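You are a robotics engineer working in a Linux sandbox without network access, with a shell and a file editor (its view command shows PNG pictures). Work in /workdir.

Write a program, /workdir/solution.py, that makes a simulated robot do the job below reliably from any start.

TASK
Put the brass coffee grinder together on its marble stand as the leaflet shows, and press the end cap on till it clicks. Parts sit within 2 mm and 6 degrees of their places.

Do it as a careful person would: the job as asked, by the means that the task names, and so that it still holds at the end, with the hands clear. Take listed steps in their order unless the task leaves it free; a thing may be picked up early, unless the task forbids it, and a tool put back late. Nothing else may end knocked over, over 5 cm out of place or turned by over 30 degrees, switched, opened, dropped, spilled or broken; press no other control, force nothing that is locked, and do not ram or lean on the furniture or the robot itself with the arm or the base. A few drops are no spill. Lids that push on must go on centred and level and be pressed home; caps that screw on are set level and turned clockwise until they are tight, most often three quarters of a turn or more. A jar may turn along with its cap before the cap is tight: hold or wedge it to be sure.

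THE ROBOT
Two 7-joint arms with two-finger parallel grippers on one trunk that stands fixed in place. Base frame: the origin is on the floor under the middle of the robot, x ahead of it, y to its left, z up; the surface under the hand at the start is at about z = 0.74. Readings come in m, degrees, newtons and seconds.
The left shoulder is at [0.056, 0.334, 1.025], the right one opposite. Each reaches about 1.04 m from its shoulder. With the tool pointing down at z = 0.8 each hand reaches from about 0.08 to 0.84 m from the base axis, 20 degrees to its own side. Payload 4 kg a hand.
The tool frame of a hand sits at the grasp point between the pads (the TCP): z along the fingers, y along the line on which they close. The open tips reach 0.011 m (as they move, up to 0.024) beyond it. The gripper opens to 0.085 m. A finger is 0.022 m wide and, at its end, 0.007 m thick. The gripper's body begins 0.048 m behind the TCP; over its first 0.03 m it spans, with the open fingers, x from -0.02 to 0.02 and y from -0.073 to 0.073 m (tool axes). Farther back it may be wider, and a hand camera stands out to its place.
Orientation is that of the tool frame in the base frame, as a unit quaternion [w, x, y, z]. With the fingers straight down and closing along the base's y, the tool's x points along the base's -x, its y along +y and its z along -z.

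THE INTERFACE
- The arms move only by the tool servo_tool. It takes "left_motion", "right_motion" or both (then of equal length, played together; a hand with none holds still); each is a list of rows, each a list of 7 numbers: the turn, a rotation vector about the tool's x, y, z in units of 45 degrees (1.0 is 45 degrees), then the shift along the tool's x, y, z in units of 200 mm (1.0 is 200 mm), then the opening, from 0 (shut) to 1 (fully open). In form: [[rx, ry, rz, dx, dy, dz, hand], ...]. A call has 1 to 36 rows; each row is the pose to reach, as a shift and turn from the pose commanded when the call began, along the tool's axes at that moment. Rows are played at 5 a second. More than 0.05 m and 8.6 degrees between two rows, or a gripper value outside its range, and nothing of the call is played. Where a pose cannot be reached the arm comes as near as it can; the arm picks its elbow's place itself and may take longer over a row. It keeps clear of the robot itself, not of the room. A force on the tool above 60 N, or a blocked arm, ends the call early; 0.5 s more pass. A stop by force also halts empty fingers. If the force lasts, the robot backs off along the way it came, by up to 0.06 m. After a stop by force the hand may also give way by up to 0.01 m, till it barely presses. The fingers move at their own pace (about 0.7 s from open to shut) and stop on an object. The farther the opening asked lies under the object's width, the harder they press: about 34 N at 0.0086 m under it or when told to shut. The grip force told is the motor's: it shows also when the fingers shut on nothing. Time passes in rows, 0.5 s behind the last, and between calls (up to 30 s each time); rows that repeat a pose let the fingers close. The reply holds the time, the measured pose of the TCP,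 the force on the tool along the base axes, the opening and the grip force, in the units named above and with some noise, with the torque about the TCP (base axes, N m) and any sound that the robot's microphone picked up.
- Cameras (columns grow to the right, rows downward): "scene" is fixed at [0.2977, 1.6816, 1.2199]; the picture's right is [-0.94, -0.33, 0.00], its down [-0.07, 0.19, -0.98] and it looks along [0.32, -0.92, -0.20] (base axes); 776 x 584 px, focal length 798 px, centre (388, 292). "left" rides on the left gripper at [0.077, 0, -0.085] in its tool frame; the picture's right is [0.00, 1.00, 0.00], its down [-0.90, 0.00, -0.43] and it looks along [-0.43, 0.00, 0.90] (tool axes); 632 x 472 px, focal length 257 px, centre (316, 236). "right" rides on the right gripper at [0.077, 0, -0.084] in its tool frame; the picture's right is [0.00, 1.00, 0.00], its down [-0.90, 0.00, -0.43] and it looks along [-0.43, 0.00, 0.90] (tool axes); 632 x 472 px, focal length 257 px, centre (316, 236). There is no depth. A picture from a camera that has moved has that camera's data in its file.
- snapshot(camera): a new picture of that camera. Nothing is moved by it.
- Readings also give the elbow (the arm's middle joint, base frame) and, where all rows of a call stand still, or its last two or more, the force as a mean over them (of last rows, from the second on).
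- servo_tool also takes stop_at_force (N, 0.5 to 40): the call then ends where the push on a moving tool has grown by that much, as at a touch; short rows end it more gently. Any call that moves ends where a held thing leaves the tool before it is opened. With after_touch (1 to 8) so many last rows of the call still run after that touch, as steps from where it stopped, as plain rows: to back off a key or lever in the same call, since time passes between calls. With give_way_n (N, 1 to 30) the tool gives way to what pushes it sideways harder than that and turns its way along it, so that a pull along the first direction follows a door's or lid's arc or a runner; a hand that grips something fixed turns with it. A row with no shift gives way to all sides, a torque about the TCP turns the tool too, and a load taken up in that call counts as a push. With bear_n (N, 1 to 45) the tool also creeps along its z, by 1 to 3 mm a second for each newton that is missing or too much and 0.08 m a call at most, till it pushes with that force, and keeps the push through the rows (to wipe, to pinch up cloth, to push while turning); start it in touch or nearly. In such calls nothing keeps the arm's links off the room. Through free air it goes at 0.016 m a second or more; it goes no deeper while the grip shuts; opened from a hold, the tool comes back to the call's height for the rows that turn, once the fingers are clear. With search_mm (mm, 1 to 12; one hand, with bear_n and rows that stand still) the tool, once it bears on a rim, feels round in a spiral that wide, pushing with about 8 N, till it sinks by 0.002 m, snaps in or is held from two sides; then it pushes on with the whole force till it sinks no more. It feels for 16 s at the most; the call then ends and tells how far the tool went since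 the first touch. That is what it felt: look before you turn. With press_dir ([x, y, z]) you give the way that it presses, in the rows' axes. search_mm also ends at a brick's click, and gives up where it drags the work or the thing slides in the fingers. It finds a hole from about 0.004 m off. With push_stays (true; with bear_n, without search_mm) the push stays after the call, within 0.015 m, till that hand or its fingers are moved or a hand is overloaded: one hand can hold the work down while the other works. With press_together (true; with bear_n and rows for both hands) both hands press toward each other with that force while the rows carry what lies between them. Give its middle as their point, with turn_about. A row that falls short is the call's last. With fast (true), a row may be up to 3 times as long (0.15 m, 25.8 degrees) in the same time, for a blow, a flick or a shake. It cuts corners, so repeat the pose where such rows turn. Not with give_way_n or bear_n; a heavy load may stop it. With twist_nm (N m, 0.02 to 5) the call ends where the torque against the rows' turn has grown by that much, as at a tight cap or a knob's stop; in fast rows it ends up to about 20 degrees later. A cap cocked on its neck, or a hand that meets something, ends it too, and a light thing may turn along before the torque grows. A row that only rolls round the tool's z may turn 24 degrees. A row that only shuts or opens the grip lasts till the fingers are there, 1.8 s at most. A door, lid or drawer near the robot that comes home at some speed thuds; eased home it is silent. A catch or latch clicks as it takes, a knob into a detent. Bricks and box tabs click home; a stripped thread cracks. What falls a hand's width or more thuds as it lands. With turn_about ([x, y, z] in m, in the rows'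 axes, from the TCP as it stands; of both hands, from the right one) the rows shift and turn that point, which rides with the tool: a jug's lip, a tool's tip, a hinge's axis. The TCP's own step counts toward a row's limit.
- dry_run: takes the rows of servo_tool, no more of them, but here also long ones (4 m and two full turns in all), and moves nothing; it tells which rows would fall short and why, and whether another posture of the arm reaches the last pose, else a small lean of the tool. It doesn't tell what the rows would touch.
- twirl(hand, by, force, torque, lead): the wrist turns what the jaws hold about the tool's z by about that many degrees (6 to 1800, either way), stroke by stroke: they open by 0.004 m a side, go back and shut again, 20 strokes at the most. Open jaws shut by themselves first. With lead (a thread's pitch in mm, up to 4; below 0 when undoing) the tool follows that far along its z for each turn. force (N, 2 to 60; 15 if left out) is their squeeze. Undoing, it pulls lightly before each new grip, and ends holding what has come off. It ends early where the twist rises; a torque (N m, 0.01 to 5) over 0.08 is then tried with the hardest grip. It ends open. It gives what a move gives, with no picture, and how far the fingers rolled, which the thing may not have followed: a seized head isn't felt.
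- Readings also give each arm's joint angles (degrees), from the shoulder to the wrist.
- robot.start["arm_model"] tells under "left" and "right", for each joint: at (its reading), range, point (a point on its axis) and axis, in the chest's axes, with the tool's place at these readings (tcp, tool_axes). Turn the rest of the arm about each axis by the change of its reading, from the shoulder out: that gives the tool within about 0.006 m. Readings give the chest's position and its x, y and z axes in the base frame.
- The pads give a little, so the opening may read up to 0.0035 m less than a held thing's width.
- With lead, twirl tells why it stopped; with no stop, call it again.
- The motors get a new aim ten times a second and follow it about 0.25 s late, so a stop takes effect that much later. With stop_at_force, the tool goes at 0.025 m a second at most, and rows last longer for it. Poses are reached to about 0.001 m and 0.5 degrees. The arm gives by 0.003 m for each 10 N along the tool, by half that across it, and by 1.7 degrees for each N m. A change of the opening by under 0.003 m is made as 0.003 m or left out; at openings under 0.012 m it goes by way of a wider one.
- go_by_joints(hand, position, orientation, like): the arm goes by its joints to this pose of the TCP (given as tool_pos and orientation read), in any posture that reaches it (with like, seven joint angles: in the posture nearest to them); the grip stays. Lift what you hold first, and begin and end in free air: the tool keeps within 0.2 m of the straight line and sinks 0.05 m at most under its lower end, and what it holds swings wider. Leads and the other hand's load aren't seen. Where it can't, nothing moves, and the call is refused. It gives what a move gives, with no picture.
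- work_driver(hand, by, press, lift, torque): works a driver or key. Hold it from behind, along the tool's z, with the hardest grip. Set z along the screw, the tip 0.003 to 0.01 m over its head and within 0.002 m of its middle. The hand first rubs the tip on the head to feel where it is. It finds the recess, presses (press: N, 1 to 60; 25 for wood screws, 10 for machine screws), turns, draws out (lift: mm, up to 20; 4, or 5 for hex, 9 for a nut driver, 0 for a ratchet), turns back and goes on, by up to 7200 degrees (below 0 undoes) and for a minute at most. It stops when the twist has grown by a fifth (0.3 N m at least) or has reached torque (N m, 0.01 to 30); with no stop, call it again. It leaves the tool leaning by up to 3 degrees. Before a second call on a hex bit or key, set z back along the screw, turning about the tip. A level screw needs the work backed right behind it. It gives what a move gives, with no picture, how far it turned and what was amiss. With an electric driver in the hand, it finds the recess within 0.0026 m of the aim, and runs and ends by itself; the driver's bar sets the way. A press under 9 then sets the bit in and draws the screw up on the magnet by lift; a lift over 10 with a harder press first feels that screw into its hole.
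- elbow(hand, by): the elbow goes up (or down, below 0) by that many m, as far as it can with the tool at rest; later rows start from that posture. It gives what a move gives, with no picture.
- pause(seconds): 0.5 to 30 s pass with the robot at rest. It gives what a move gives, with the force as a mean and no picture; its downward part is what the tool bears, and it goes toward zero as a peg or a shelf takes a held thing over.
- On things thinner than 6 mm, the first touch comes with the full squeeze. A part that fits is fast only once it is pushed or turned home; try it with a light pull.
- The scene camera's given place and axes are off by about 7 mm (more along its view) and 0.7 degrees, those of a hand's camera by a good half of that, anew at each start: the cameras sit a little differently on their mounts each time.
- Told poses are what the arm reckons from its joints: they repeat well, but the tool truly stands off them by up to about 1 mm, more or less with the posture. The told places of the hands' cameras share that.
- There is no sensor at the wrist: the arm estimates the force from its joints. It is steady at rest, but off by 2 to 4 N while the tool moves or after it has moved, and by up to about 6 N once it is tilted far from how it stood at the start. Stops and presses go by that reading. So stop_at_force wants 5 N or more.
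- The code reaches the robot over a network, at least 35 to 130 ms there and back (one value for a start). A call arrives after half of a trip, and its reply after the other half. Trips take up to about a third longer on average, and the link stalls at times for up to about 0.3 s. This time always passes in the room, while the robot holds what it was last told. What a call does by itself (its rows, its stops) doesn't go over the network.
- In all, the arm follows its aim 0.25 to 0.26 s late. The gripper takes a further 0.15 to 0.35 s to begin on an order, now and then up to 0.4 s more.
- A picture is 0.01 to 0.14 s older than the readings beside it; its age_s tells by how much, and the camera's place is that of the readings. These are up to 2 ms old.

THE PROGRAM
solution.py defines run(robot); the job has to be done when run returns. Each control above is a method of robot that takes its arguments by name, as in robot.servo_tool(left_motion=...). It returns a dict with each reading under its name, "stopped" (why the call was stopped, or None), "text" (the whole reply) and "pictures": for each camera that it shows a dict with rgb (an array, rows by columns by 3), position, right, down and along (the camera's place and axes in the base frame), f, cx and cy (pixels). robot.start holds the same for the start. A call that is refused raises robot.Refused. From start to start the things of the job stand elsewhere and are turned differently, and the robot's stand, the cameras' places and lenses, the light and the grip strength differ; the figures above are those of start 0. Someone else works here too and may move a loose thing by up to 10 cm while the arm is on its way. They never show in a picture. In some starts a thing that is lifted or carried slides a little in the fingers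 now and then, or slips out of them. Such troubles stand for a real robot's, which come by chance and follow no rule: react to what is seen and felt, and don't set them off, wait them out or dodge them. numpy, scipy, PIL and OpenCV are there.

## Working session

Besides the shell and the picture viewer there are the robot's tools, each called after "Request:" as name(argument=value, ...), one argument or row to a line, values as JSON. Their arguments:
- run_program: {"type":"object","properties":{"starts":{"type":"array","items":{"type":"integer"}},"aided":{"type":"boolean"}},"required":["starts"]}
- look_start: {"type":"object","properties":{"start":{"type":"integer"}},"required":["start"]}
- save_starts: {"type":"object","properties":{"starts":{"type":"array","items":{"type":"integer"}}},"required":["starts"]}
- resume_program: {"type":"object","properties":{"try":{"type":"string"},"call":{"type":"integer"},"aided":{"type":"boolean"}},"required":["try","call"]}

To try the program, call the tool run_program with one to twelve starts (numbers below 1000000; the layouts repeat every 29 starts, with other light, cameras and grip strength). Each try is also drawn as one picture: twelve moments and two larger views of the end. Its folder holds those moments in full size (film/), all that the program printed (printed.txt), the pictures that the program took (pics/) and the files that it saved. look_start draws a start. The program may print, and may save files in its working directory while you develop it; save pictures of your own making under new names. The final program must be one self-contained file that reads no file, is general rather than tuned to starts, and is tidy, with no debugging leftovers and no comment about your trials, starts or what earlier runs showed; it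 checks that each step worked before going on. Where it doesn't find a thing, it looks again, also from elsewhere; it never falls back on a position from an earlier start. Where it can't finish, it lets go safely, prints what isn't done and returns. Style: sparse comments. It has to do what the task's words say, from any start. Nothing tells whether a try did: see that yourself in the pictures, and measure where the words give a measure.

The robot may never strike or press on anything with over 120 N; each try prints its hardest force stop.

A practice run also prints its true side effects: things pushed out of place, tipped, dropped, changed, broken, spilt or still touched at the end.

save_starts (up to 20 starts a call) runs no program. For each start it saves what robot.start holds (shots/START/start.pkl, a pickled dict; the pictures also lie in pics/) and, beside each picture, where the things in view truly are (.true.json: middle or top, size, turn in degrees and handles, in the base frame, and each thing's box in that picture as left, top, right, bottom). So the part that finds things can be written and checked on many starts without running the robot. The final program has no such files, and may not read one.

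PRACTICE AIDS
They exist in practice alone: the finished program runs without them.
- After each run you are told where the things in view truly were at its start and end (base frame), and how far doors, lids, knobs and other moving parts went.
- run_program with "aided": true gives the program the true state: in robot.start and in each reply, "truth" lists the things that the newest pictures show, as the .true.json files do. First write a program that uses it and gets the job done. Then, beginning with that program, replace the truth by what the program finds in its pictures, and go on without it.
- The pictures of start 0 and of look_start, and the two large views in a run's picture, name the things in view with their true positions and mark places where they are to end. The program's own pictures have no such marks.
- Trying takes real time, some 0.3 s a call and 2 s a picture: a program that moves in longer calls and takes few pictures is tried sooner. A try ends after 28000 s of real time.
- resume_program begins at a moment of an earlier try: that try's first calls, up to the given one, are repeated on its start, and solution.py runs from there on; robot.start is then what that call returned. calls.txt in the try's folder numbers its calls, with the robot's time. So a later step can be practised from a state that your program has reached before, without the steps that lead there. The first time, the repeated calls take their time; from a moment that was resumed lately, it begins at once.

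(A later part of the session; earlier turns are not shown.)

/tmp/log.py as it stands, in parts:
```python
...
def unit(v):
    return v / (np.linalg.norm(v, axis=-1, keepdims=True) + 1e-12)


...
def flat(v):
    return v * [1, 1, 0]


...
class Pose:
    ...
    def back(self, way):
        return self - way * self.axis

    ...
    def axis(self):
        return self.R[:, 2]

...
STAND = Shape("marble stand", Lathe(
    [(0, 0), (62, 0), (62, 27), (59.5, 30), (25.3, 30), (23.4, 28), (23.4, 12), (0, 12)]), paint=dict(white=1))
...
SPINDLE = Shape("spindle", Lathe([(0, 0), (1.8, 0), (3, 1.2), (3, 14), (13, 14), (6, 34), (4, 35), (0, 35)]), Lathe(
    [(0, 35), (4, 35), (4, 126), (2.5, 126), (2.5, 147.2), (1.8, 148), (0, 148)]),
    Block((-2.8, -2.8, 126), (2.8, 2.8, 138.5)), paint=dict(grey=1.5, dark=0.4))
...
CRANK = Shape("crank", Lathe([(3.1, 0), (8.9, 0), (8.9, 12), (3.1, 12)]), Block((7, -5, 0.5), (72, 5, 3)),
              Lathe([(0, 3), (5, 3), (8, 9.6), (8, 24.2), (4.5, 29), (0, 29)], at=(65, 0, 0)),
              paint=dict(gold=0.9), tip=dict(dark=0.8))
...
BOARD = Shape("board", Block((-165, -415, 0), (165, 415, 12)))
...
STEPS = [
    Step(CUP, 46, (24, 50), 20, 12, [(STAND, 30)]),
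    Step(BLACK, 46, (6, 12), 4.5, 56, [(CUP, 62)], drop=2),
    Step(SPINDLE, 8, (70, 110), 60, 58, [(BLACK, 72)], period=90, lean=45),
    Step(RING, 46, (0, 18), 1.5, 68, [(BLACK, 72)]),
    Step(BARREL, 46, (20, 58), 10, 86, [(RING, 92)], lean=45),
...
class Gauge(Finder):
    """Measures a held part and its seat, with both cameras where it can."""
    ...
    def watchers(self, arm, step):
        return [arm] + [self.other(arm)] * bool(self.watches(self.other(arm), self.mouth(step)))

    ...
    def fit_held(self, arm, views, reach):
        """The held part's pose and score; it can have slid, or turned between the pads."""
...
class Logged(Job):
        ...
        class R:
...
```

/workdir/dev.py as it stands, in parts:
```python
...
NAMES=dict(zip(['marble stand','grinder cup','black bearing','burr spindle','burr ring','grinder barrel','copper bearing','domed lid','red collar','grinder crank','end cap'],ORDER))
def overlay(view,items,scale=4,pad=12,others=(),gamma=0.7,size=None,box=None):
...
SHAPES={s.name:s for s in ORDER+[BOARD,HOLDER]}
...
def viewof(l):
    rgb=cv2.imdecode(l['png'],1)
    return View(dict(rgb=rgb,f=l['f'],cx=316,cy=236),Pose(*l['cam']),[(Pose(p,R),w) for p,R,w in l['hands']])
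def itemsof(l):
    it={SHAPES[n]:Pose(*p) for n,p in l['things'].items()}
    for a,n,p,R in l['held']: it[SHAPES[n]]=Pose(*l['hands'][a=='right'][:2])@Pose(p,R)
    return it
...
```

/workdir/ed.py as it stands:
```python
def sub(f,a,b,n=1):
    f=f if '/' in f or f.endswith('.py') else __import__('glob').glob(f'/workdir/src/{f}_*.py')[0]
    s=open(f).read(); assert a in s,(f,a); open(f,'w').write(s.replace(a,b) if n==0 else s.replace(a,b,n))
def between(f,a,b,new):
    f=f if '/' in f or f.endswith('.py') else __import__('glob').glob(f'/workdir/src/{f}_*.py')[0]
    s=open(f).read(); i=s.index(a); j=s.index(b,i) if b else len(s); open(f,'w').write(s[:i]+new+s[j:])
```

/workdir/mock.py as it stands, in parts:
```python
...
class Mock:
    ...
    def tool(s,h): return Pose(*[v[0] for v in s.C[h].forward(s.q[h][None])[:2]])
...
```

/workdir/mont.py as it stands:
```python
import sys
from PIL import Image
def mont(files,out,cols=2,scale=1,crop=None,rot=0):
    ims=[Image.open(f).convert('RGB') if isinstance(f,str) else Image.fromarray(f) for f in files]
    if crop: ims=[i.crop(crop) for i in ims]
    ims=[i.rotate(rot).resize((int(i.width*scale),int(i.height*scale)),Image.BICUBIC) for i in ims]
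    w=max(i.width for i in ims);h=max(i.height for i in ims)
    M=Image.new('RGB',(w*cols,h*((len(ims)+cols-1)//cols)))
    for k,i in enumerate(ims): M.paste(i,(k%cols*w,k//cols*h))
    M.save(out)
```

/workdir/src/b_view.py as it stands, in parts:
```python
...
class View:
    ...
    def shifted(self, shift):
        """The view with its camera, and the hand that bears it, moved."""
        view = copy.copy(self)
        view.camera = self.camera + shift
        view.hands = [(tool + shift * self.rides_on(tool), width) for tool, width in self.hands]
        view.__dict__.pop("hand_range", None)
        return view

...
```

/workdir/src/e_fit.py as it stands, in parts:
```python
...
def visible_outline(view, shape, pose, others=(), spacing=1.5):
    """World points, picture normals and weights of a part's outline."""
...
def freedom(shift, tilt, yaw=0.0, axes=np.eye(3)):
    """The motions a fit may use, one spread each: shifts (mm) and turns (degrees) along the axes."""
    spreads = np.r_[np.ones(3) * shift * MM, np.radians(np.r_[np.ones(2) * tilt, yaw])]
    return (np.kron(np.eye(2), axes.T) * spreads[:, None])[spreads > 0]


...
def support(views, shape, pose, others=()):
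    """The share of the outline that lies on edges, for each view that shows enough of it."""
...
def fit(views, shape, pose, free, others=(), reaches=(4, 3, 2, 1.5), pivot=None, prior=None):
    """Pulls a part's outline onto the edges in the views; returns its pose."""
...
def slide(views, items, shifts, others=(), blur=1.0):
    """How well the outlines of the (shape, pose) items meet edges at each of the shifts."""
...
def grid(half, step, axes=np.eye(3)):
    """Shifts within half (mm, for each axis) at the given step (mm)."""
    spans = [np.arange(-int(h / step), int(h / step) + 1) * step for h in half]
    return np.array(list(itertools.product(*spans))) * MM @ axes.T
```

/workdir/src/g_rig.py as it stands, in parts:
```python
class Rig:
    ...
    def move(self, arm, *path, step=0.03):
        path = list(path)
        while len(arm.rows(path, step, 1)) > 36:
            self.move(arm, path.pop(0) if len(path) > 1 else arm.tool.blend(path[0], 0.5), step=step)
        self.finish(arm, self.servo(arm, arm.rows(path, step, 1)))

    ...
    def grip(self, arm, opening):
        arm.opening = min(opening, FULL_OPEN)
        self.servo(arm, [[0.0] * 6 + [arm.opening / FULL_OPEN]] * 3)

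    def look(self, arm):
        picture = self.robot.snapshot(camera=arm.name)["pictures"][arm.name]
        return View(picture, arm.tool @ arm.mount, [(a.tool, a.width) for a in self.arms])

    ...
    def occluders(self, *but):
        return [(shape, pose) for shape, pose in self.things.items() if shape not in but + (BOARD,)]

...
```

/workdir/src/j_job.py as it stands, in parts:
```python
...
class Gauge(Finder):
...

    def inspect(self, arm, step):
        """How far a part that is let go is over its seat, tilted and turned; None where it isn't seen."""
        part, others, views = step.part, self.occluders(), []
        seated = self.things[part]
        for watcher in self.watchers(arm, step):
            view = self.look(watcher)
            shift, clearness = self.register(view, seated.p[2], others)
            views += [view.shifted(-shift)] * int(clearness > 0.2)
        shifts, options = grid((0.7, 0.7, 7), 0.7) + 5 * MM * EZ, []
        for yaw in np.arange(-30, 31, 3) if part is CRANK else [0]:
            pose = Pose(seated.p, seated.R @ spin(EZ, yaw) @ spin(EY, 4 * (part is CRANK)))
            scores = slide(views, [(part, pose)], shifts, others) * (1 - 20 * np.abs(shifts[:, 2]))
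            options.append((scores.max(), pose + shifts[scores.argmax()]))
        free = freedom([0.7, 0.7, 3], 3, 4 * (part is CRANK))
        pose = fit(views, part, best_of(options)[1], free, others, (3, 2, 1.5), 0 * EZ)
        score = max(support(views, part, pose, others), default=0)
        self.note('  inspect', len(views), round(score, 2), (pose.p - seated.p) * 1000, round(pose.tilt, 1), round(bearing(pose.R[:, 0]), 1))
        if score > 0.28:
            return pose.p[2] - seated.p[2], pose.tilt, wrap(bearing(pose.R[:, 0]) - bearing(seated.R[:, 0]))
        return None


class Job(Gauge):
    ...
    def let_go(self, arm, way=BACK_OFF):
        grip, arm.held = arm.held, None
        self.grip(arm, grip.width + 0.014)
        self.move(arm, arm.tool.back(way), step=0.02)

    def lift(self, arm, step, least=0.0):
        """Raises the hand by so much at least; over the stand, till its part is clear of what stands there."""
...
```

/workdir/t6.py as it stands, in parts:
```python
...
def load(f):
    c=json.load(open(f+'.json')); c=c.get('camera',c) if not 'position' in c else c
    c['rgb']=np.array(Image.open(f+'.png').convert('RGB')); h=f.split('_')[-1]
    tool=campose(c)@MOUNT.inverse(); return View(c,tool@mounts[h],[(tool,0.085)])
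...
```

```bash
cd /workdir && cat src/e_fit.py dev.py && sed -n 1,60p src/b_view.py
```

```text
# Outline fitting

def calibrate(views):
    """The camera's true place on its hand, from pictures of the open fingers."""
    t = np.linspace(0, 1, 10)[:, None]
    edges = np.vstack([FINGER_EDGES, FINGER_EDGES * [1, -1, 1]])
    points = np.vstack([a + t * (b - a) for a, b in edges])
    ahead = points + np.repeat(unit(edges[:, 1] - edges[:, 0]), len(t), 0) * 1e-4
    spread = np.r_[4 * MM * np.ones(3), np.radians([0.3, 0.3, 0.3])]

    def mount(x):
        return MOUNT @ Pose(MOUNT.R.T @ (x * spread)[:3], turn((x * spread)[3:]))

    def project(x, p):
        d = mount(x).to_local(p)
        return d[..., :2] / d[..., 2:] * views[0].f + views[0].centre

    x = np.zeros(6)
    shifts = np.array(list(itertools.product(*[np.arange(-12, 12.1, 1.25)] * 2, range(-14, 15, 2)))) * MM
    normals = normals_of(project(x, points), project(x, ahead))
    uv = project(x, points[::2] - shifts[:, None])
    x[:3] = shifts[sum(v.edge_strength(uv, normals[::2], 2).mean(1) for v in views).argmax()] / spread[:3]
    for reach in (5, 3, 2, 2, 1.5, 1.5):
        uv = project(x, points)
        normals = normals_of(uv, project(x, ahead))
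        J = np.stack([((project(x + 1e-3 * e, points) - uv) * normals).sum(1) * 1e3 for e in np.eye(6)], 1)
        offsets, strength = np.hstack([v.nearest_edges(uv, normals, reach) for v in views])
        weights = strength * np.tile(views[0].frames(uv), len(views))
        x = x + robust_step(np.tile(J, (len(views), 1)), offsets, weights, reach / 5, -x)
    return mount(x)


def in_sight(view, points, others=()):
    """Which points lie in the picture with no hand or other thing before them."""
    uv = view.project(points)
    seen = view.frames(uv) & (view.camera.to_local(points)[:, 2] > 0.02)
    u, v = np.rint(uv[seen]).astype(int).T
    seen[seen] = np.linalg.norm(points[seen] - view.camera.p, axis=1) < view.hand_range[v, u]
    for shape, pose in others:
        seen[seen] = ~shape.hides(pose.to_local(points[seen]), pose.to_local(view.camera.p))
    return seen


def visible_outline(view, shape, pose, others=(), spacing=1.5):
    """World points, picture normals and weights of a part's outline."""
    eye = pose.to_local(view.camera.p)
    out = shape.outline(eye, spacing * np.linalg.norm(eye - shape.middle) / view.f)
    points, tangents = pose.to_world(out[:, :3]), out[:, 3:6] @ pose.R.T
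    seen = in_sight(view, points, [other for other in others if other[0] is not shape])
    points, tangents = points[seen], tangents[seen]
    uv, ahead = view.project(points), view.project(points + 1e-4 * tangents)
    length = np.linalg.norm(ahead - uv, axis=1) * np.linalg.norm(points - view.camera.p, axis=1) / (1e-4 * view.f)
    return points, normals_of(uv, ahead), out[seen, 6] * np.minimum(length, 1)


def freedom(shift, tilt, yaw=0.0, axes=np.eye(3)):
    """The motions a fit may use, one spread each: shifts (mm) and turns (degrees) along the axes."""
    spreads = np.r_[np.ones(3) * shift * MM, np.radians(np.r_[np.ones(2) * tilt, yaw])]
    return (np.kron(np.eye(2), axes.T) * spreads[:, None])[spreads > 0]


def moved(pose, twist, pivot):
    R = turn(twist[3:])
    return Pose(pivot + R @ (pose.p - pivot) + twist[:3], R @ pose.R)


def support(views, shape, pose, others=()):
    """The share of the outline that lies on edges, for each view that shows enough of it."""
    shares = []
    for view in views:
        points, normals, weights = visible_outline(view, shape, pose, others)
        if weights.sum() > 8:
            offsets, strength = view.nearest_edges(view.project(points), normals, 1.5)
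            shares.append(np.average(strength * np.exp(-(offsets / 1.2) ** 2), weights=weights))
    return shares


def fit(views, shape, pose, free, others=(), reaches=(4, 3, 2, 1.5), pivot=None, prior=None):
    """Pulls a part's outline onto the edges in the views; returns its pose."""
    pivot, prior = shape.middle if pivot is None else pivot, prior or pose
    off = np.r_[pose.to_world(pivot) - prior.to_world(pivot), rotvec(pose.R @ prior.R.T)]
    x = np.linalg.lstsq(free.T, off, rcond=None)[0]
    for reach in reaches:
        centre, rows = pose.to_world(pivot), []
        for view in views:
            points, normals, weights = visible_outline(view, shape, pose, others)
            if len(points):
                uv = view.project(points)
                motion = free[:, None, :3] + np.cross(free[:, None, 3:], points - centre)
                J = ((view.project(points + 1e-3 * motion) - uv) * normals).sum(-1).T * 1e3
                offsets, strength = view.nearest_edges(uv, normals, reach)
                rows.append(np.c_[J, offsets, weights * strength])
        if not rows:
            break
        rows = np.vstack(rows)
        step = robust_step(rows[:, :-2], rows[:, -2], rows[:, -1], reach / 3, -x)
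        x, pose = x + step, moved(pose, step @ free, centre)
    return pose


def slide(views, items, shifts, others=(), blur=1.0):
    """How well the outlines of the (shape, pose) items meet edges at each of the shifts."""
    total, weight = np.zeros(len(shifts)), 1e-6
    for view, (shape, pose) in itertools.product(views, items):
        points, normals, weights = visible_outline(view, shape, pose, others, 2.5)
        if len(points):
            total += view.edge_strength(view.project(points + shifts[:, None]), normals, blur) @ weights
            weight += weights.sum()
    return total / weight


def sweep(views, points, tangents, shifts, blur):
    """Like slide, for a figure that looks the same from anywhere and shifts of any length."""
    total, weight = 0, 3
    for view, (point, tangent) in itertools.product(views, zip(points, tangents)):
        uv = view.project(point + shifts)
        seen = sample(view.hand_range, uv) > 8
        normals = normals_of(uv, view.project(point + tangent * MM + shifts))
        total, weight = total + view.edge_strength(uv, normals, blur) * seen, weight + seen
    return total / weight


def contrast(views, shape, pose, shifts):
    """How much more of the part's colours lies within its silhouette than around it, at each shift."""
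    total, weight, middle = np.zeros(len(shifts)), 0.1, pose.to_world(shape.middle)
    for view, (mix, pieces) in itertools.product(views, shape.patches):
        pieces = [view.project(pose.to_world(piece)) for piece in pieces]
        low, high = np.vstack(pieces).min(0), np.vstack(pieces).max(0)
        if (high - low).max() > 600:
            continue
        cell = min(np.sqrt((high - low).prod()) / 16, 2.5)
        mask = np.zeros(((high - low)[::-1] / cell + 10).astype(int), np.uint8)
        for piece in pieces:
            cv2.fillConvexPoly(mask, cv2.convexHull(np.rint((piece - low) / cell + 4).astype(np.int32)), 1)
        offsets = low - 4 * cell + view.project(middle + shifts)[:, None] - view.project(middle)
        means, shares = [], []
        for region in (mask, cv2.dilate(mask, np.ones((7, 7))) - mask):
            uv = np.argwhere(region)[:, ::-1] * cell
            paint, free = sample(view.paint(mix), offsets + uv[::len(uv) // 150 + 1]).mean(1).T
            means, shares = means + [paint / (free + 1e-3)], shares + [free]
        share = ramp(np.minimum(*shares), 0.3, 1) * (0.3 / np.linalg.norm(middle - view.camera.p)) ** 2
        total, weight = total + share * (means[0] - means[1]), weight + share / len(shape.patches)
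    return total / weight


def marking(views, shape, pose):
    """Above zero where the part's wall shows its mark the right way up."""
    if not shape.mark:
        return 0
    (mix, *heights), around, total, weight = shape.mark, toward(np.arange(0, 360, 4)), 0, 1
    rings = pose.to_world(np.array([around * shape.radius + height * MM * EZ for height in heights]))
    for view in views:
        facing = ramp((unit(view.camera.p - rings[0]) * (around @ pose.R.T)).sum(1), 0.2, 0.6)
        facing *= in_sight(view, rings[0]) & in_sight(view, rings[1])
        strong, weak = sample(view.paint(mix), view.project(rings))[..., 0]
        total, weight = total + facing @ (strong - weak), weight + facing.sum()
    return total / weight


def likeness(views, shape, pose, others=()):
    """How much the pictures show the part at this pose, by edges and colours; near one at best."""
    shares = support(views, shape, pose, others)
    colours = contrast(views, shape, pose, np.zeros((1, 3)))[0]
    hidden = 1 - max((in_sight(view, pose.to_world(shape.hull[::5])).mean() for view in views), default=0)
    return (np.sum(shares) / (len(shares) + 0.1) + 0.7 * np.clip(colours, -1 + (shape is SPINDLE), 0.8)
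            + marking(views, shape, pose) - 0.4 * max(0, hidden - 0.3))


def grid(half, step, axes=np.eye(3)):
    """Shifts within half (mm, for each axis) at the given step (mm)."""
    spans = [np.arange(-int(h / step), int(h / step) + 1) * step for h in half]
    return np.array(list(itertools.product(*spans))) * MM @ axes.T


import pickle,glob,json,time,sys
for f in sorted(glob.glob('/workdir/src/[a-z]_*.py')): exec(compile(open(f).read(),f,'exec'))
from mont import mont
np.set_printoptions(precision=2,suppress=True,linewidth=170)
def start(s): return pickle.load(open(f'/workdir/shots/{s}/start.pkl','rb'))
def quatR(q): return Rotation.from_quat([q[1],q[2],q[3],q[0]]).as_matrix()
def campose(c): 
    return Pose(c['position'],Rotation.from_matrix(np.array([c['right'],c['down'],c['along']]).T).as_matrix())
ORDER=[STAND]+[s.part for s in STEPS]
NAMES=dict(zip(['marble stand','grinder cup','black bearing','burr spindle','burr ring','grinder barrel','copper bearing','domed lid','red collar','grinder crank','end cap'],ORDER))
def overlay(view,items,scale=4,pad=12,others=(),gamma=0.7,size=None,box=None):
    P=[visible_outline(view,s,p,[o for o in others if o[0] is not s],2.0) for s,p in items]
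    uv=np.vstack([view.project(p[0]) for p in P]); w=np.hstack([p[2] for p in P])
    if len(uv)==0: return np.zeros((10,10,3),np.uint8)
    lo=np.maximum(0,uv.min(0)-pad).astype(int); hi=np.minimum(view.rgb.shape[1::-1],uv.max(0)+pad).astype(int)
    if box is not None: lo,hi=np.array(box[:2]),np.array(box[2:])
    if size: scale=size/max(hi-lo)
    im=cv2.resize((255*(view.rgb[lo[1]:hi[1],lo[0]:hi[0]]/255)**gamma).astype(np.uint8),None,fx=scale,fy=scale,interpolation=cv2.INTER_CUBIC)
    for u,ww in zip(uv,w): cv2.circle(im,tuple(np.round(((u-lo+0.5)*scale-0.5)*16).astype(int)),12,(0,255,0) if ww>0.6 else (255,0,255),-1,cv2.LINE_8,4)
    return im
def label(im,t):
    im=np.ascontiguousarray(im); cv2.putText(im,t,(2,12),0,0.42,(0,0,0),3); cv2.putText(im,t,(2,12),0,0.42,(255,255,255),1); return im
SHAPES={s.name:s for s in ORDER+[BOARD,HOLDER]}
def logof(run): 
    f=glob.glob(f'/workdir/runs/{run:03d}_*/log.pkl')[0]; return pickle.load(open(f,'rb'))
def viewof(l):
    rgb=cv2.imdecode(l['png'],1)
    return View(dict(rgb=rgb,f=l['f'],cx=316,cy=236),Pose(*l['cam']),[(Pose(p,R),w) for p,R,w in l['hands']])
def itemsof(l):
    it={SHAPES[n]:Pose(*p) for n,p in l['things'].items()}
    for a,n,p,R in l['held']: it[SHAPES[n]]=Pose(*l['hands'][a=='right'][:2])@Pose(p,R)
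    return it
def listing(log):
    for l in log: print(l['n'],l['arm'],l['tag'],[(h[1],(h[2]*1000).round(1),np.degrees(h[3][:,2]).round(1)) for h in l['held']])
def logat(path): return pickle.load(open(f'/workdir/runs/{path}/log.pkl','rb'))
def crop(v,point,r,size=450,gamma=0.7):
    u,w=v.project(np.array(point)); k=size/(2*r*257/v.camera.to_local(np.array(point))[2])
    im=cv2.warpAffine(v.rgb,np.array([[k,0,size/2-k*u],[0,k,size/2-k*w]]),(size,size),flags=cv2.INTER_CUBIC)
    return (255*(im/255)**gamma).astype(np.uint8)
# Pictures

class View:
    """A picture with its camera's pose and whatever of the hands hides things in it."""

    def __init__(self, picture, camera, hands=()):
        self.rgb = np.ascontiguousarray(picture["rgb"][..., :3])
        self.f = picture["f"]
        self.centre = np.array([picture["cx"], picture["cy"]]) - 0.5
        self.camera, self.hands = camera, list(hands)
        self.fields, self.painted = {0: self.edge_field()}, {}

    def shifted(self, shift):
        """The view with its camera, and the hand that bears it, moved."""
        view = copy.copy(self)
        view.camera = self.camera + shift
        view.hands = [(tool + shift * self.rides_on(tool), width) for tool, width in self.hands]
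        view.__dict__.pop("hand_range", None)
        return view

    def rides_on(self, tool):
        return np.linalg.norm(tool.to_local(self.camera.p) - MOUNT.p) < 0.03

    def smoothed(self):
        return cv2.GaussianBlur(self.rgb.astype(np.float32), (0, 0), 0.6)

    def edge_field(self):
        """Edge direction as a doubled angle, of length one on a clear edge."""
        mix = np.array([[0.35, 0.4, 0.25], [1.2, -1.2, 0], [0.4, 0.6, -1.0]], np.float32)
        smooth = self.smoothed()
        level = cv2.GaussianBlur(smooth, (0, 0), 4) + 12
        gx = cv2.Scharr(smooth, -1, 1, 0, scale=1 / 32) / level @ mix.T
        gy = cv2.Scharr(smooth, -1, 0, 1, scale=1 / 32) / level @ mix.T
        xx, yy, xy = (gx * gx).sum(2), (gy * gy).sum(2), (gx * gy).sum(2)
        nearby = cv2.GaussianBlur(cv2.dilate(xx + yy, np.ones((3, 3))), (0, 0), 1.0)
        return np.dstack([xx - yy, 2 * xy]) / (nearby + 0.04 ** 2)[..., None]

    def field(self, blur):
        if blur not in self.fields:
            self.fields[blur] = cv2.GaussianBlur(self.fields[0], (0, 0), blur)
        return self.fields[blur]

    def pixels(self, window):
        rows, columns = (np.arange(size)[span] for size, span in zip(self.rgb.shape, window))
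        return np.dstack(np.meshgrid(columns, rows))

    def hand_range(self):
        """For each pixel, how far away a hand blocks the view."""
        ranges = np.full(self.rgb.shape[:2], 9.0, np.float32)
        for tool, width in self.hands:
            eye, (centres, halves) = tool.to_local(self.camera.p), hand_boxes(width)
            own = self.rides_on(tool)
            for centre, half in list(zip(centres, halves + (0.3 if own else 0.7) * MM))[:12 if own else None]:
                corners = tool.to_world(centre + half * CORNERS)
                if self.camera.to_local(corners)[:, 2].max() > 0:
                    uv = np.clip(self.project(corners), 0, 1000).astype(int)
                    window = np.s_[uv[:, 1].min():uv[:, 1].max() + 2, uv[:, 0].min():uv[:, 0].max() + 2]
                    enter, leave = box_span(eye, self.rays(self.pixels(window)) @ tool.R, centre, half)
                    ranges[window] = np.minimum(ranges[window], np.where((enter < leave) & (leave > 0), enter, 9))
```

```bash
cd /workdir && cat src/h_plan.py | sed -n 1,110p; sed -n 95,236p src/i_find.py
```

```text
# Planning

LEANS = (0, 15, 30, 45, 60, 75, 90, 105, 120, 135, 150, 165, 180, -15, -30, -45, -60, -75, -90, -120, -150)
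RESTING_TILTS = (0, 15, 30, 45, 90, 180)
BACK_OFF, SHOVE = 0.065, 0.055
ALOFT = Pose([0.52, 0, 1.1])


def pad_places(grip, lean):
    """Places (ahead of the axis, up it) for the tips' middle, with the worth and the depth of each grip."""
    low, high = grip.band
    ups = np.arange(low - 0.008, high + 0.0081, max(0.5 * MM, (high - low) / 16))
    places = np.array(list(itertools.product(np.arange(-14, 14.1, 1) * MM, ups)))
    R = leaning(0, lean)[[0, 2]]
    touch = np.stack([0 * places[:, :1] + np.zeros(16), np.linspace(low, high, 16) + 0 * places[:, :1]], -1)
    across, along = np.moveaxis((touch - places[:, None]) @ R[:, [0, 2]], -1, 0)
    margin = np.minimum(0.011 - np.abs(across), np.minimum(-along, 0.035 + along))
    worth = np.minimum(1, np.clip(margin / 0.004, 0, 1).mean(1) * (high - low) / min(high - low, 0.018))
    worth += 0.2 * ramp(margin.max(1), 0, 0.009) - 0.5 * np.abs(places[:, 1] - low) - np.abs(across.mean(1))
    order = np.argsort(-worth)[:(margin.max(1) > 1.2 * MM).sum()]
    return places[order], worth[order], places[order, 1] - 0.011 * abs(np.sin(np.radians(lean)))


class Planner(Rig):
    """Chooses grasps, and the poses in which a held part is put down."""

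    def grasps(self, grip, pose, to_seat):
        """Tool poses in the part's frame that keep the hand off the surface, with costs and keys to their kind."""
        centres, halves = hand_boxes(grip.width)
        halves[4:] += 3 * MM
        corners = (centres[:, None] + halves[:, None] * CORNERS).reshape(-1, 3) - fingertip(grip.width) * EZ
        stack_top = self.seat(grip).p[2] + grip.band[0] + 3 * MM if to_seat and self.over_stand(pose.p) else 0
        out = []
        for lean in LEANS:
            places, worth, lowest = pad_places(grip, lean)
            if to_seat:
                places, worth, lowest = (values[lowest >= grip.lowest] for values in (places, worth, lowest))
            for heading in HEADINGS:
                R = leaning(heading, lean)
                if (pose.R @ R)[2, 2] > -0.2:
                    continue
                tips = grip.at + places[:, :1] * toward(heading) + places[:, 1:] * EZ
                hand = corners @ (pose.R @ R).T
                hand = pose.to_world(tips)[:, None] + hand[hand[:, 2] < hand[:, 2].min() + 0.013]
                over_arm = grip.part is CRANK and abs(R[0, 1]) > 0.3
                room = (hand[..., 2] - np.maximum(stack_top, self.floor(hand))).min(1)
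                free = np.flatnonzero((room > -0.2 * MM) & (lowest > (4.5 * MM if over_arm else -1)))
                if len(free):
                    k = free[0]
                    cost = 3 * (1.2 - worth[k]) + (abs(lean - grip.lean) / 45 + (lean < 0) if to_seat else 0)
                    key = lean, tuple(places[k].round(4)), heading % grip.period if grip.period else 0
                    out.append((cost, Pose(tips[k] - fingertip(grip.width) * R[:, 2], R), key))
        return out

    def surroundings(self, part, pose):
        """Points on the other things, without those of the surface that the part rests on."""
        points = self.obstacles(part)
        return points[points[:, 2] > pose.to_world(part.hull)[:, 2].min() + 2.5 * MM]

    def can_take(self, grip, pose, grasp, points):
        tool, own = pose @ grasp, grasp.to_local(grip.part.hull)
        centres, halves = hand_boxes(grip.width)
        if box_gap(own, centres[4:], halves[4:]) < 3 * MM or box_gap(own, centres[:4], halves[:4]) < -0.6 * MM:
            return False
        if self.gap(tool, grip.width, points) < 2.5 * MM:
            return False
        points = np.vstack([points, pose.to_world(grip.part.hull)])
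        return all(self.gap(tool.back(back), grip.wide, points) > 2.5 * MM + back / 8
                   for back in np.linspace(0, BACK_OFF, 4))

    def choose_grasp(self, grip, pose, destination):
        """The best hand, grasp and posture for which destination(arm, grip, part in hand) finds a way."""
        grasps = self.grasps(grip, pose, destination == self.seating)
        if not grasps:
            return None
        tools, options = [pose @ grasp for _, grasp, _ in grasps], []
        for arm in self.arms:
            postures, strain = arm.solve(tools)
            for earlier in [R for hand, R in self.tried if hand is arm]:
                strain += [np.trace(earlier.T @ tool.R) > 2.7 for tool in tools]
            options += [(strain[k] + grasps[k][0], k, arm, postures[k]) for k in np.flatnonzero(np.isfinite(strain))]
        points, takeable, ways, best, least = self.surroundings(grip.part, pose), {}, {}, None, np.inf
        for cost, k, arm, posture in sorted(options, key=lambda option: option[0]):
            if cost + 0.2 > least:
                break
            _, grasp, key = grasps[k]
            if k not in takeable:
                takeable[k] = self.can_take(grip, pose, grasp, points)
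            if not takeable[k]:
                continue
            if (arm, key) not in ways:
                ways[arm, key] = destination(arm, grip, grasp.inverse())
            way = ways[arm, key]
            if way and cost + way[0] < least:
                near = tools[k].back(BACK_OFF)
                postures = arm.chain.follow(posture, [near, tools[k] + 0.04 * EZ])
                if postures:
                    best, least = (arm, grip, grasp, near, postures[0]), cost + way[0]
        return best

    def plan_grasp(self, step, pose):
        """A grasp that will do for the seat; else one to hand the part over with, or to lay it elsewhere."""
        plan = self.choose_grasp(step, pose, self.seating)
        if plan is None:
            passing = functools.partial(self.passing, step, self.takeovers(step))
            plan = self.choose_grasp(SPARE_GRIPS.get(step.part, step), pose, passing)
        if plan is None:
            plan = self.choose_grasp(step, pose, functools.partial(self.resting, self.free_spots(step, pose.p)[:24:8]))
        return plan

            heat = 0.2 * heat + sweep(views, rims, np.cross(EZ, flat(rims)) * 20, points, 2.0)
        peaks = (heat == cv2.dilate(heat, np.ones((9, 9)))) & (heat > 0.02) & (seen > 0.5)
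        peaks &= np.linalg.norm(flat(points - near), axis=2) < reach
        spots = points[peaks][np.argsort(-heat[peaks])]
        return [spot for spot in spots[:60] if not self.taken(shape, spot)][:16]

    def taken(self, shape, point):
        if shape in self.last_seen and np.linalg.norm(flat(self.clutter - point), axis=1).min() < 7 * MM:
            return True
        others = [] if shape is STAND else self.occluders(shape, HOLDER)
        return any(solid.outside(pose.to_local(point)) < 3 * MM for other, pose in others for solid in other.solids)

    def board_edge(self, point):
        """How far a point is inside the board's nearest edge, and the way out over it."""
        board = self.things[BOARD]
        local = board.to_local(point)[:2]
        inside = BOARD.boxes[1][0, :2] - np.abs(local)
        k = inside.argmin()
        return inside[k], np.sign(local[k]) * board.R[:, k]

    def stances(self, shape, spot):
        """The ways a part can stand, lean on the board's edge or lie at a spot, in groups."""
        def resting(R, floor=None):
            pose = Pose(spot - R @ shape.middle, R)
            hull = pose.to_world(shape.hull)
            return pose - (hull[:, 2] - (floor or self.floor(hull))).min() * EZ

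        inside, outward = self.board_edge(spot)
        floors = [TABLE, TABLE + BOARD.height] if abs(inside) < 0.012 else [self.floor(spot)]
        yaws = np.arange(-180, 180, 7.5 if shape in (CRANK, SPINDLE) else 15)
        upright = spin(EZ, yaws if shape is CRANK else [0])
        rolls = {CRANK: (90, -90), SPINDLE: (94,)}.get(shape, (90,))
        groups = [[resting(R, floor) for R in upright for floor in floors if shape is not SPINDLE]]
        if -np.abs(shape.hull[:, :2]).max() - 0.012 < inside < 0.008 and shape is not SPINDLE:
            tilts = (12,) if shape in (CRANK, STAND) else (12, 24, 36, 48)
            groups.append([resting(spin(np.cross(EZ, outward), tilt) @ R) for R in upright for tilt in tilts])
        if shape is not STAND:
            groups.append([resting(spin(EZ, yaw) @ spin(EX, roll), self.floor(spot)) for yaw in yaws for roll in rolls])
        if shape not in (STAND, SPINDLE, COLLAR):
            over = spin(EY, -14 * (shape is CRANK)) @ spin(EX, 180)
            groups.append([resting(R @ over, self.floor(spot)) for R in upright])
        return groups

    def snap(self, views, shape, pose, shifts):
        """Fits a part near a pose; returns a score and the pose."""
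        others = [other for other in self.occluders(shape) if np.linalg.norm(other[1].p - pose.p) < 0.15]
        scores = slide(views, [(shape, pose)], shifts, others) + 0.5 * contrast(views, shape, pose, shifts)
        pose = pose + shifts[scores.argmax()]
        if min(pose.tilt, 180 - pose.tilt) < 0.1:
            pose = fit(views, shape, pose, freedom([3, 3, 0.1], 0, 8 * (shape is CRANK)), others)
        else:
            pose = fit(views, shape, pose, freedom(3, 6, 8), others)
            foot = shape.hull[(shape.hull @ pose.R[2]).argmin()]
            sight, over = pose.to_world(foot) - views[0].camera.p, pose.to_world(foot)[2] - TABLE
            over -= BOARD.height * (over > BOARD.height / 2)
            if abs(over) < 5 * MM:
                grounded = pose - sight * over / sight[2]
                pose = fit(views, shape, grounded, freedom([3, 3, 0.1], 4, 4), others, (2, 1.5), foot)
        return likeness(views, shape, pose, others), pose

    def identify(self, views, shape, spot):
        """The best fitting stance of the part about a spot: score and pose."""
        views, found = nearest_views(views, spot), []
        for k, group in enumerate(self.stances(shape, spot) if views else []):
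            tried = []
            for pose in group:
                shifts = grid((16, 16, 0), 4) if shape.radius > 0.02 else grid((6, 6, 0), 3)
                if shape in (CRANK, SPINDLE):
                    along = flat(pose.R @ shape.middle if shape is SPINDLE else pose.R[:, 0] * shape.middle[0])
                    shifts = np.vstack([shifts + t * along for t in np.linspace(-1, 1, 7)])
                scores = contrast(views, shape, pose, shifts)
                tried.append((scores.max(), pose + shifts[scores.argmax()]))
            for colours, pose in sorted(tried, key=lambda option: -option[0])[:4]:
                if colours > 0.05:
                    score, pose = self.snap(views, shape, pose, grid((5, 5, 0), 1))
                    found.append((score - 0.04 * (k > 0) - 0.03 * (pose.tilt > 120), pose))
        return best_of(found)

    def on_stack(self, views, step):
        """The best fit of a part that may have fallen on its seat or hang askew over it: score and pose."""
        seat, found = self.seat(step).p, []
        views = nearest_views(views, seat + step.part.height * EZ)
        leans = [(0.2, 0)] + [(3 if step.part is SPINDLE else 12, heading) for heading in range(0, 360, 45)]
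        for tilt, heading in leans if views else []:
            pose = Pose(seat + 8 * MM * EZ, spin(toward(heading), tilt) @ spin(EZ, -90))
            score, pose = self.snap(views, step.part, pose, grid((6, 6, 8), 1.5))
            found.append((score - 0.003 * pose.tilt + 0.3 * (step.part is SPINDLE), pose))
        return best_of(found)

    def search(self, views, shape, near=np.zeros(3), reach=9.0, enough=LIKELY):
        """Looks for a part in the views, and notes it if it is there."""
        found = []
        if shape is SPINDLE and shape not in self.dropped:
            score, pose = self.snap(views, shape, self.things[HOLDER], grid((8, 8, 0), 1))
            found.append((score + 0.6 * (score > FAINT), pose))
        if shape in self.dropped and self.over_stand(near):
            found.append(self.on_stack(views, next(step for step in STEPS if step.part is shape)))
        for k, spot in enumerate(self.likely_spots(views, shape, near, reach)):
            if best_of(found)[0] > SURE + 0.15 * (k < 3 and shape is not SPINDLE):
                break
            score, pose = self.identify(views, shape, spot)
            if pose and not self.taken(shape, pose.to_world(shape.middle)):
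                found.append((score, pose))
        score, pose = best_of(found)
        self.note('search', shape.name, [(round(float(s), 2), p.to_world(shape.middle)) for s, p in found])
        if score > enough:
            self.remember(shape, pose)

    def confirm(self, shape, arm):
        """Takes a close look at a part; returns its pose, or None where it is gone."""
        views, last = [self.look(arm)], self.things[shape]
        score, pose = self.snap(views, shape, last, grid((6, 6, 0), 1))
        self.note('confirm', shape.name, round(score, 2), (pose.p - last.p) * 1000, round(pose.tilt))
        self.forget(shape)
        score += 0.35 * (shape is SPINDLE and last.tilt < 45)
        if score < SURE:
            self.search(views, shape, last.p, 0.15, max(score + 0.1, LIKELY))
        if shape not in self.things and score > LIKELY:
            self.remember(shape, pose)
        return self.things.get(shape)

    def seek(self, shapes, near):
        """Looks for those of the things that aren't known: near a place first, then from ever more places."""
        views = []
        for attempt, (x, enough) in enumerate(zip((np.clip(near[0], 0.5, 0.65), 0.6, 0.46, 0.68), THRESHOLDS)):
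            missing = [shape for shape in shapes if shape not in self.things]
            for arm in self.arms if missing else []:
                ys = np.array(SWEEPS[arm.name]) + 0.04 * (attempt - 1) * arm.side
                if attempt == 0:
                    ys = near[1] + arm.side * np.array([0.1, -0.02]) if near[1] * arm.side > 0 else []
                for y in ys:
                    with contextlib.suppress(Trouble):
                        views = views[-11:] + self.overview(arm, [y], x)
            for shape in missing if views else []:
                self.search(views, shape, near, 9.0 if attempt else 0.16, enough)
        for shape in shapes:
            if shape not in self.things:
                raise Trouble(f"the {shape.name} is nowhere to be seen")

    def locate(self, shape):
        self.seek([shape], self.last_seen[shape])
        return self.things[shape]
```

```bash
cd /workdir && export OMP_NUM_THREADS=1 && cat > t49.py <<'E'
from dev import *
INV={v:k for k,v in NAMES.items()}
out=[]
for pat in sys.argv[1:]:
  for p in sorted(glob.glob(f'runs/{pat}/log.pkl')):
    L=pickle.load(open(p,'rb'))
    if len(L[-1]['placed'])<10: continue
    t={}; groups={}
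    for e in L:
        t.update(e['truth'])
        if 'inspect' in e['tag'] and 'aim_crank' not in e['tag']:
            g=groups.setdefault(len(e['placed']),{}); g[e['arm']]=e; g['t']=dict(t)
    for k,g in groups.items():
        part=STEPS[k].part
        if part in (SPINDLE,CRANK): continue
        tr=g.pop('t'); true=(np.array(tr[INV[part]]['centre'])-tr['marble stand']['centre'])[:2]*1000
        views=[];sc=[]
        for e in g.values():
            v=viewof(e); it=itemsof(e); st=it[STAND]; others=[(s,q) for s,q in it.items() if s is not BOARD]
            sh=grid((7,7,3),1); s=slide([v],[(STAND,st)],sh,others)
            ps=fit([v],STAND,st+sh[s.argmax()],freedom(2,0),others,(2,1.5,1.5))
            sup=max(support([v],STAND,ps,others),default=0); n=visible_outline(v,STAND,ps,others)[2].sum()
            sc.append((round(sup,2),int(n)))
            views.append(v.shifted(st.p-ps.p))
        sh=grid((2,2,2),0.5); s=slide(views,[(part,it[part])],sh,others)
        q=fit(views,part,it[part]+sh[s.argmax()],freedom(1.5,0),others,(2,1.5,1.5))
        m=(q.p-it[part].p)*1000
        out.append((p,k,true,m,sc,[unit(flat(st.p-v.camera.p))[:2] for v in views]))
pickle.dump(out,open('conc2.pkl','wb'))
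for k in range(10):
    o=[x for x in out if x[1]==k and len(x[4])==2]
    if not o: continue
    T=np.array([x[2] for x in o]); M=np.array([x[3][:2] for x in o]); d=M-T
    print('%-15s'%STEPS[k].part.name,len(o),'/',sum(x[1]==k for x in out),'true rms/axis %.2f'%np.sqrt((T**2).mean()-1/6),'err mean',d.mean(0),'err rms/axis %.2f'%np.sqrt(max(0,(d**2).mean()-1/6)),'max',np.abs(d).max().round(1),'slope %.2f'%((M*T).sum()/(M*M).sum()),'sup',np.mean([x[4] for x in o],0).ravel())
E
time python t49.py '021_*' '028_*' '034_*' '035_*'
```

```text
cup             31 / 31 true rms/axis 0.39 err mean [0.08 0.09] err rms/axis 0.00 max 0.9 slope 1.12 sup [  0.67 435.74   0.62 303.87]
black bearing   31 / 31 true rms/axis 0.50 err mean [-0.  0.] err rms/axis 0.00 max 0.9 slope 1.05 sup [  0.59 434.58   0.65 314.19]
burr ring       31 / 31 true rms/axis 0.55 err mean [0.07 0.06] err rms/axis 0.00 max 1.3 slope 0.89 sup [  0.66 415.58   0.57 319.19]
barrel          31 / 31 true rms/axis 0.85 err mean [-0.09  0.25] err rms/axis 0.31 max 1.4 slope 0.98 sup [  0.54 348.9    0.64 335.06]
copper bearing  30 / 31 true rms/axis 0.93 err mean [ 0.02 -0.1 ] err rms/axis 0.25 max 1.5 slope 0.89 sup [  0.63 359.3    0.55 305.53]
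lid             31 / 31 true rms/axis 1.12 err mean [-0.08  0.04] err rms/axis 0.19 max 1.3 slope 1.03 sup [  0.58 292.1    0.65 300.1 ]
red collar      31 / 31 true rms/axis 1.00 err mean [-0.1  -0.04] err rms/axis 0.24 max 1.2 slope 0.97 sup [  0.63 320.45   0.56 306.58]
end cap         31 / 31 true rms/axis 1.03 err mean [-0.11 -0.13] err rms/axis 0.50 max 3.2 slope 0.84 sup [  0.55 229.19   0.66 294.39]
real	1m39.439s
user	1m38.312s
sys	0m2.074s
```

```bash
cd /workdir && export OMP_NUM_THREADS=1 && python - <<'E'
from ed import *
sub('j','''    def inspect(self, arm, step):
''','''    def off_axis(self, arm, step):
        """How far the held part is from the stand's axis; None unless both cameras show it."""
        stand, shifts, seen = self.things[STAND], grid((7, 7, 3), 1), []
        others = self.occluders() + [(step.part, arm.tool @ arm.in_hand)]
        for watcher in self.watchers(arm, step):
            view = self.look(watcher)
            pose = stand + shifts[slide([view], [(STAND, stand)], shifts, others).argmax()]
            pose = fit([view], STAND, pose, freedom(2, 0), others, (2, 1.5, 1.5))
            if sum(support([view], STAND, pose, others)) > 0.3:
                seen.append((view, pose.p))
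        if len(seen) < 2:
            return None
        foot = seen[0][1]
        held, score = self.fit_held(arm, [view.shifted(foot - own) for view, own in seen], reach=4)
        return flat(held.p - foot) if score > 0.25 else None

    def inspect(self, arm, step):
''')
sub('j','''        self.grip(arm, grip.width + 0.014)
        self.move(arm, arm.tool.back(way), step=0.02)
''','''        self.grip(arm, grip.width + 0.014)
        with contextlib.suppress(Trouble):
            self.move(arm, arm.tool.back(way), step=0.02)
''')
E
cat > t50.py <<'E'
from dev import *
from types import SimpleNamespace as NS
INV={v:k for k,v in NAMES.items()}
out=[]
for pat in sys.argv[1:]:
  for p in sorted(glob.glob(f'runs/{pat}/log.pkl')):
    L=pickle.load(open(p,'rb'))
    if len(L[-1]['placed'])<10: continue
    t={}; groups={}
    for e in L:
        t.update(e['truth'])
        if 'compare' in e['tag']:
            g=groups.setdefault(len(e['placed']),{}); g[e['arm']]=e; g['t']=dict(t)
    for k,g in groups.items():
        step=STEPS[k]; part=step.part
        if step.width<0.04 or len(g)<3: continue
        tr=g.pop('t'); true=(np.array(tr[INV[part]]['centre'])-tr['marble stand']['centre'])[:2]*1000
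        e=g['left']; name,_,ip,iR=e['held'][0]
        j=Gauge.__new__(Gauge); j.things={SHAPES[n]:Pose(*q) for n,q in e['things'].items()}
        arm=NS(name=name,tool=Pose(*e['hands'][name=='right'][:2]),in_hand=Pose(ip,iR),held=step)
        j.watchers=lambda a,s:[name,'left' if name=='right' else 'right']; j.look=lambda n:viewof(g[n])
        m=j.off_axis(arm,step)
        out.append((p,k,true,m))
for k in range(10):
    o=[x for x in out if x[1]==k and x[3] is not None]
    if not o: continue
    T=np.array([x[2] for x in o]); M=np.array([x[3][:2]*1000 for x in o]); d=M-T
    print('%-15s'%STEPS[k].part.name,len(o),'/',sum(x[1]==k for x in out),'true rms/axis %.2f'%np.sqrt((T**2).mean()-1/6),'err mean',d.mean(0),'err rms/axis %.2f'%np.sqrt(max(0,(d**2).mean()-1/6)),'max',np.abs(d).max().round(1),'slope %.2f'%((M*T).sum()/(M*M).sum()))
E
time python t50.py '021_*' '028_*' '034_*' '035_*'
```

```text
cup             31 / 31 true rms/axis 0.24 err mean [0.02 0.04] err rms/axis 0.00 max 0.9 slope 0.91
black bearing   31 / 31 true rms/axis 0.45 err mean [ 0.19 -0.18] err rms/axis 0.12 max 1.2 slope 0.83
burr ring       30 / 31 true rms/axis 0.55 err mean [-0.08  0.16] err rms/axis 0.16 max 1.1 slope 0.96
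barrel          31 / 31 true rms/axis 0.74 err mean [-0.11  0.5 ] err rms/axis 0.56 max 2.5 slope 0.68
copper bearing  30 / 30 true rms/axis 1.08 err mean [0.07 0.24] err rms/axis 0.32 max 1.4 slope 1.04
lid             31 / 31 true rms/axis 1.00 err mean [ 0.09 -0.13] err rms/axis 0.29 max 1.6 slope 0.95
real	1m26.397s
user	1m24.462s
sys	0m2.529s
```

```bash
cd /workdir && export OMP_NUM_THREADS=1 && cat > t51.py <<'E'
from dev import *
from types import SimpleNamespace as NS
INV={v:k for k,v in NAMES.items()}
ims=[]
for pat in sys.argv[1:]:
  for p in sorted(glob.glob(f'runs/{pat}/log.pkl')):
    L=pickle.load(open(p,'rb'))
    if len(L[-1]['placed'])<10: continue
    t={}; g={}
    for e in L:
        t.update(e['truth'])
        if 'compare' in e['tag'] and len(e['placed'])==4: g[e['arm']]=e; g['t']=dict(t)
    step=STEPS[4]; part=step.part
    tr=g.pop('t'); true=(np.array(tr[INV[part]]['centre'])-tr['marble stand']['centre'])[:2]*1000
    e=g['left']; name,_,ip,iR=e['held'][0]
    j=Gauge.__new__(Gauge); j.things={SHAPES[n]:Pose(*q) for n,q in e['things'].items()}
    arm=NS(name=name,tool=Pose(*e['hands'][name=='right'][:2]),in_hand=Pose(ip,iR),held=step)
    j.watchers=lambda a,s:[name,'left' if name=='right' else 'right']; j.look=lambda n:viewof(g[n])
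    keep={}
    def fh(arm,views,reach):
        r=Gauge.fit_held(j,arm,views,reach); keep.update(v=views,p=r[0]); return r
    j.fit_held=fh
    m=j.off_axis(arm,step); q=keep['p']; y=arm.tool.R[:2,1]; f=np.array([y[1],-y[0]])
    d=m[:2]*1000-true; dm=d+q.axis[:2]*31
    print(p.split('/')[1],name,'err f,y',np.array([d@f,d@y]),'mid',np.array([dm@f,dm@y]),'tilt',np.degrees([q.axis[:2]@f,q.axis[:2]@y]),'true tilt',tr[INV[part]]['tilt'])
    if abs(d@f)>1.2 and len(ims)<6: ims+=[overlay(v,[(part,q)],size=450,others=j.occluders()) for v in keep['v']]
cv2.imwrite('pics/a.png',cv2.cvtColor(np.vstack([np.hstack([cv2.copyMakeBorder(i,0,460-i.shape[0],0,460-i.shape[1],0) for i in ims[k::2]]) for k in (0,1)]),cv2.COLOR_RGB2BGR))
E
python t51.py '021_*' '028_*' '034_*' '035_*'
```

```text
021_start125 right err f,y [ 1.16 -0.02] mid [0.64 0.2 ] tilt [-0.97  0.42] true tilt 1
021_start126 left err f,y [ 0.3  -0.09] mid [ 0.08 -0.29] tilt [-0.41 -0.37] true tilt 1
021_start127 right err f,y [-0.06 -0.44] mid [ 0.21 -0.47] tilt [ 0.49 -0.04] true tilt 2
021_start128 right err f,y [ 0.77 -0.64] mid [ 1.01 -0.62] tilt [0.44 0.03] true tilt 1
021_start129 right err f,y [-0.6  -0.27] mid [-0.24 -0.39] tilt [ 0.67 -0.22] true tilt 1
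021_start130 right err f,y [ 0.34 -0.04] mid [0.44 0.01] tilt [0.18 0.1 ] true tilt 1
021_start135 right err f,y [0.94 0.43] mid [0.67 0.55] tilt [-0.51  0.22] true tilt 1
021_start138 left err f,y [-0.36  0.11] mid [-0.52  0.2 ] tilt [-0.3   0.17] true tilt 1
021_start139 right err f,y [0.88 0.19] mid [0.64 0.22] tilt [-0.43  0.05] true tilt 1
021_start140 right err f,y [ 0.5 -0.6] mid [ 0.5  -0.62] tilt [-0.01 -0.03] true tilt 1
021_start141 right err f,y [0.87 0.36] mid [0.95 0.29] tilt [ 0.15 -0.14] true tilt 2
028_start17 right err f,y [ 1.13 -0.61] mid [ 1.23 -0.85] tilt [ 0.19 -0.45] true tilt 0
028_start2009 right err f,y [ 2.46 -0.16] mid [2.68 0.01] tilt [0.42 0.32] true tilt 0
028_start27 right err f,y [1.29 0.14] mid [1.18 0.09] tilt [-0.21 -0.1 ] true tilt 0
028_start28 right err f,y [-0.55  0.38] mid [-0.1   0.32] tilt [ 0.83 -0.11] true tilt 0
034_start2024 right err f,y [0.21 0.42] mid [-0.22  0.55] tilt [-0.78  0.24] true tilt 1
034_start2040 right err f,y [1.55 0.93] mid [0.9  1.11] tilt [-1.21  0.32] true tilt 0
034_start3003 right err f,y [ 0.48 -0.77] mid [ 0.68 -0.59] tilt [0.38 0.34] true tilt 0
034_start3021 right err f,y [-0.01  0.12] mid [0.31 0.19] tilt [0.6  0.13] true tilt 1
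034_start3034 right err f,y [-0.06 -0.12] mid [-0.11 -0.14] tilt [-0.09 -0.03] true tilt 1
034_start3097 right err f,y [-0.47 -0.1 ] mid [-0.65 -0.16] tilt [-0.33 -0.1 ] true tilt 0
035_start3007 right err f,y [ 1.83 -0.21] mid [ 1.06 -0.02] tilt [-1.42  0.36] true tilt 1
035_start3023 right err f,y [0.98 0.13] mid [ 0.88 -0.13] tilt [-0.19 -0.48] true tilt 1
035_start3027 right err f,y [1.07 0.06] mid [ 1.09 -0.08] tilt [ 0.05 -0.25] true tilt 1
035_start3045 left err f,y [0.43 0.63] mid [0.27 0.29] tilt [-0.28 -0.62] true tilt 2
035_start3052 right err f,y [ 0.87 -0.25] mid [ 0.77 -0.16] tilt [-0.18  0.17] true tilt 0
035_start3061 right err f,y [ 0.97 -0.45] mid [ 1.17 -0.57] tilt [ 0.37 -0.22] true tilt 2
035_start3065 right err f,y [-0.08 -0.23] mid [ 0.44 -0.28] tilt [ 0.95 -0.1 ] true tilt 2
035_start3073 right err f,y [ 0.59 -0.04] mid [ 0.77 -0.14] tilt [ 0.33 -0.19] true tilt 1
035_start3096 right err f,y [ 0.21 -0.15] mid [ 0.58 -0.24] tilt [ 0.68 -0.16] true tilt 1
035_start3098 right err f,y [0.18 0.5 ] mid [0.14 0.57] tilt [-0.07  0.13] true tilt 0
```

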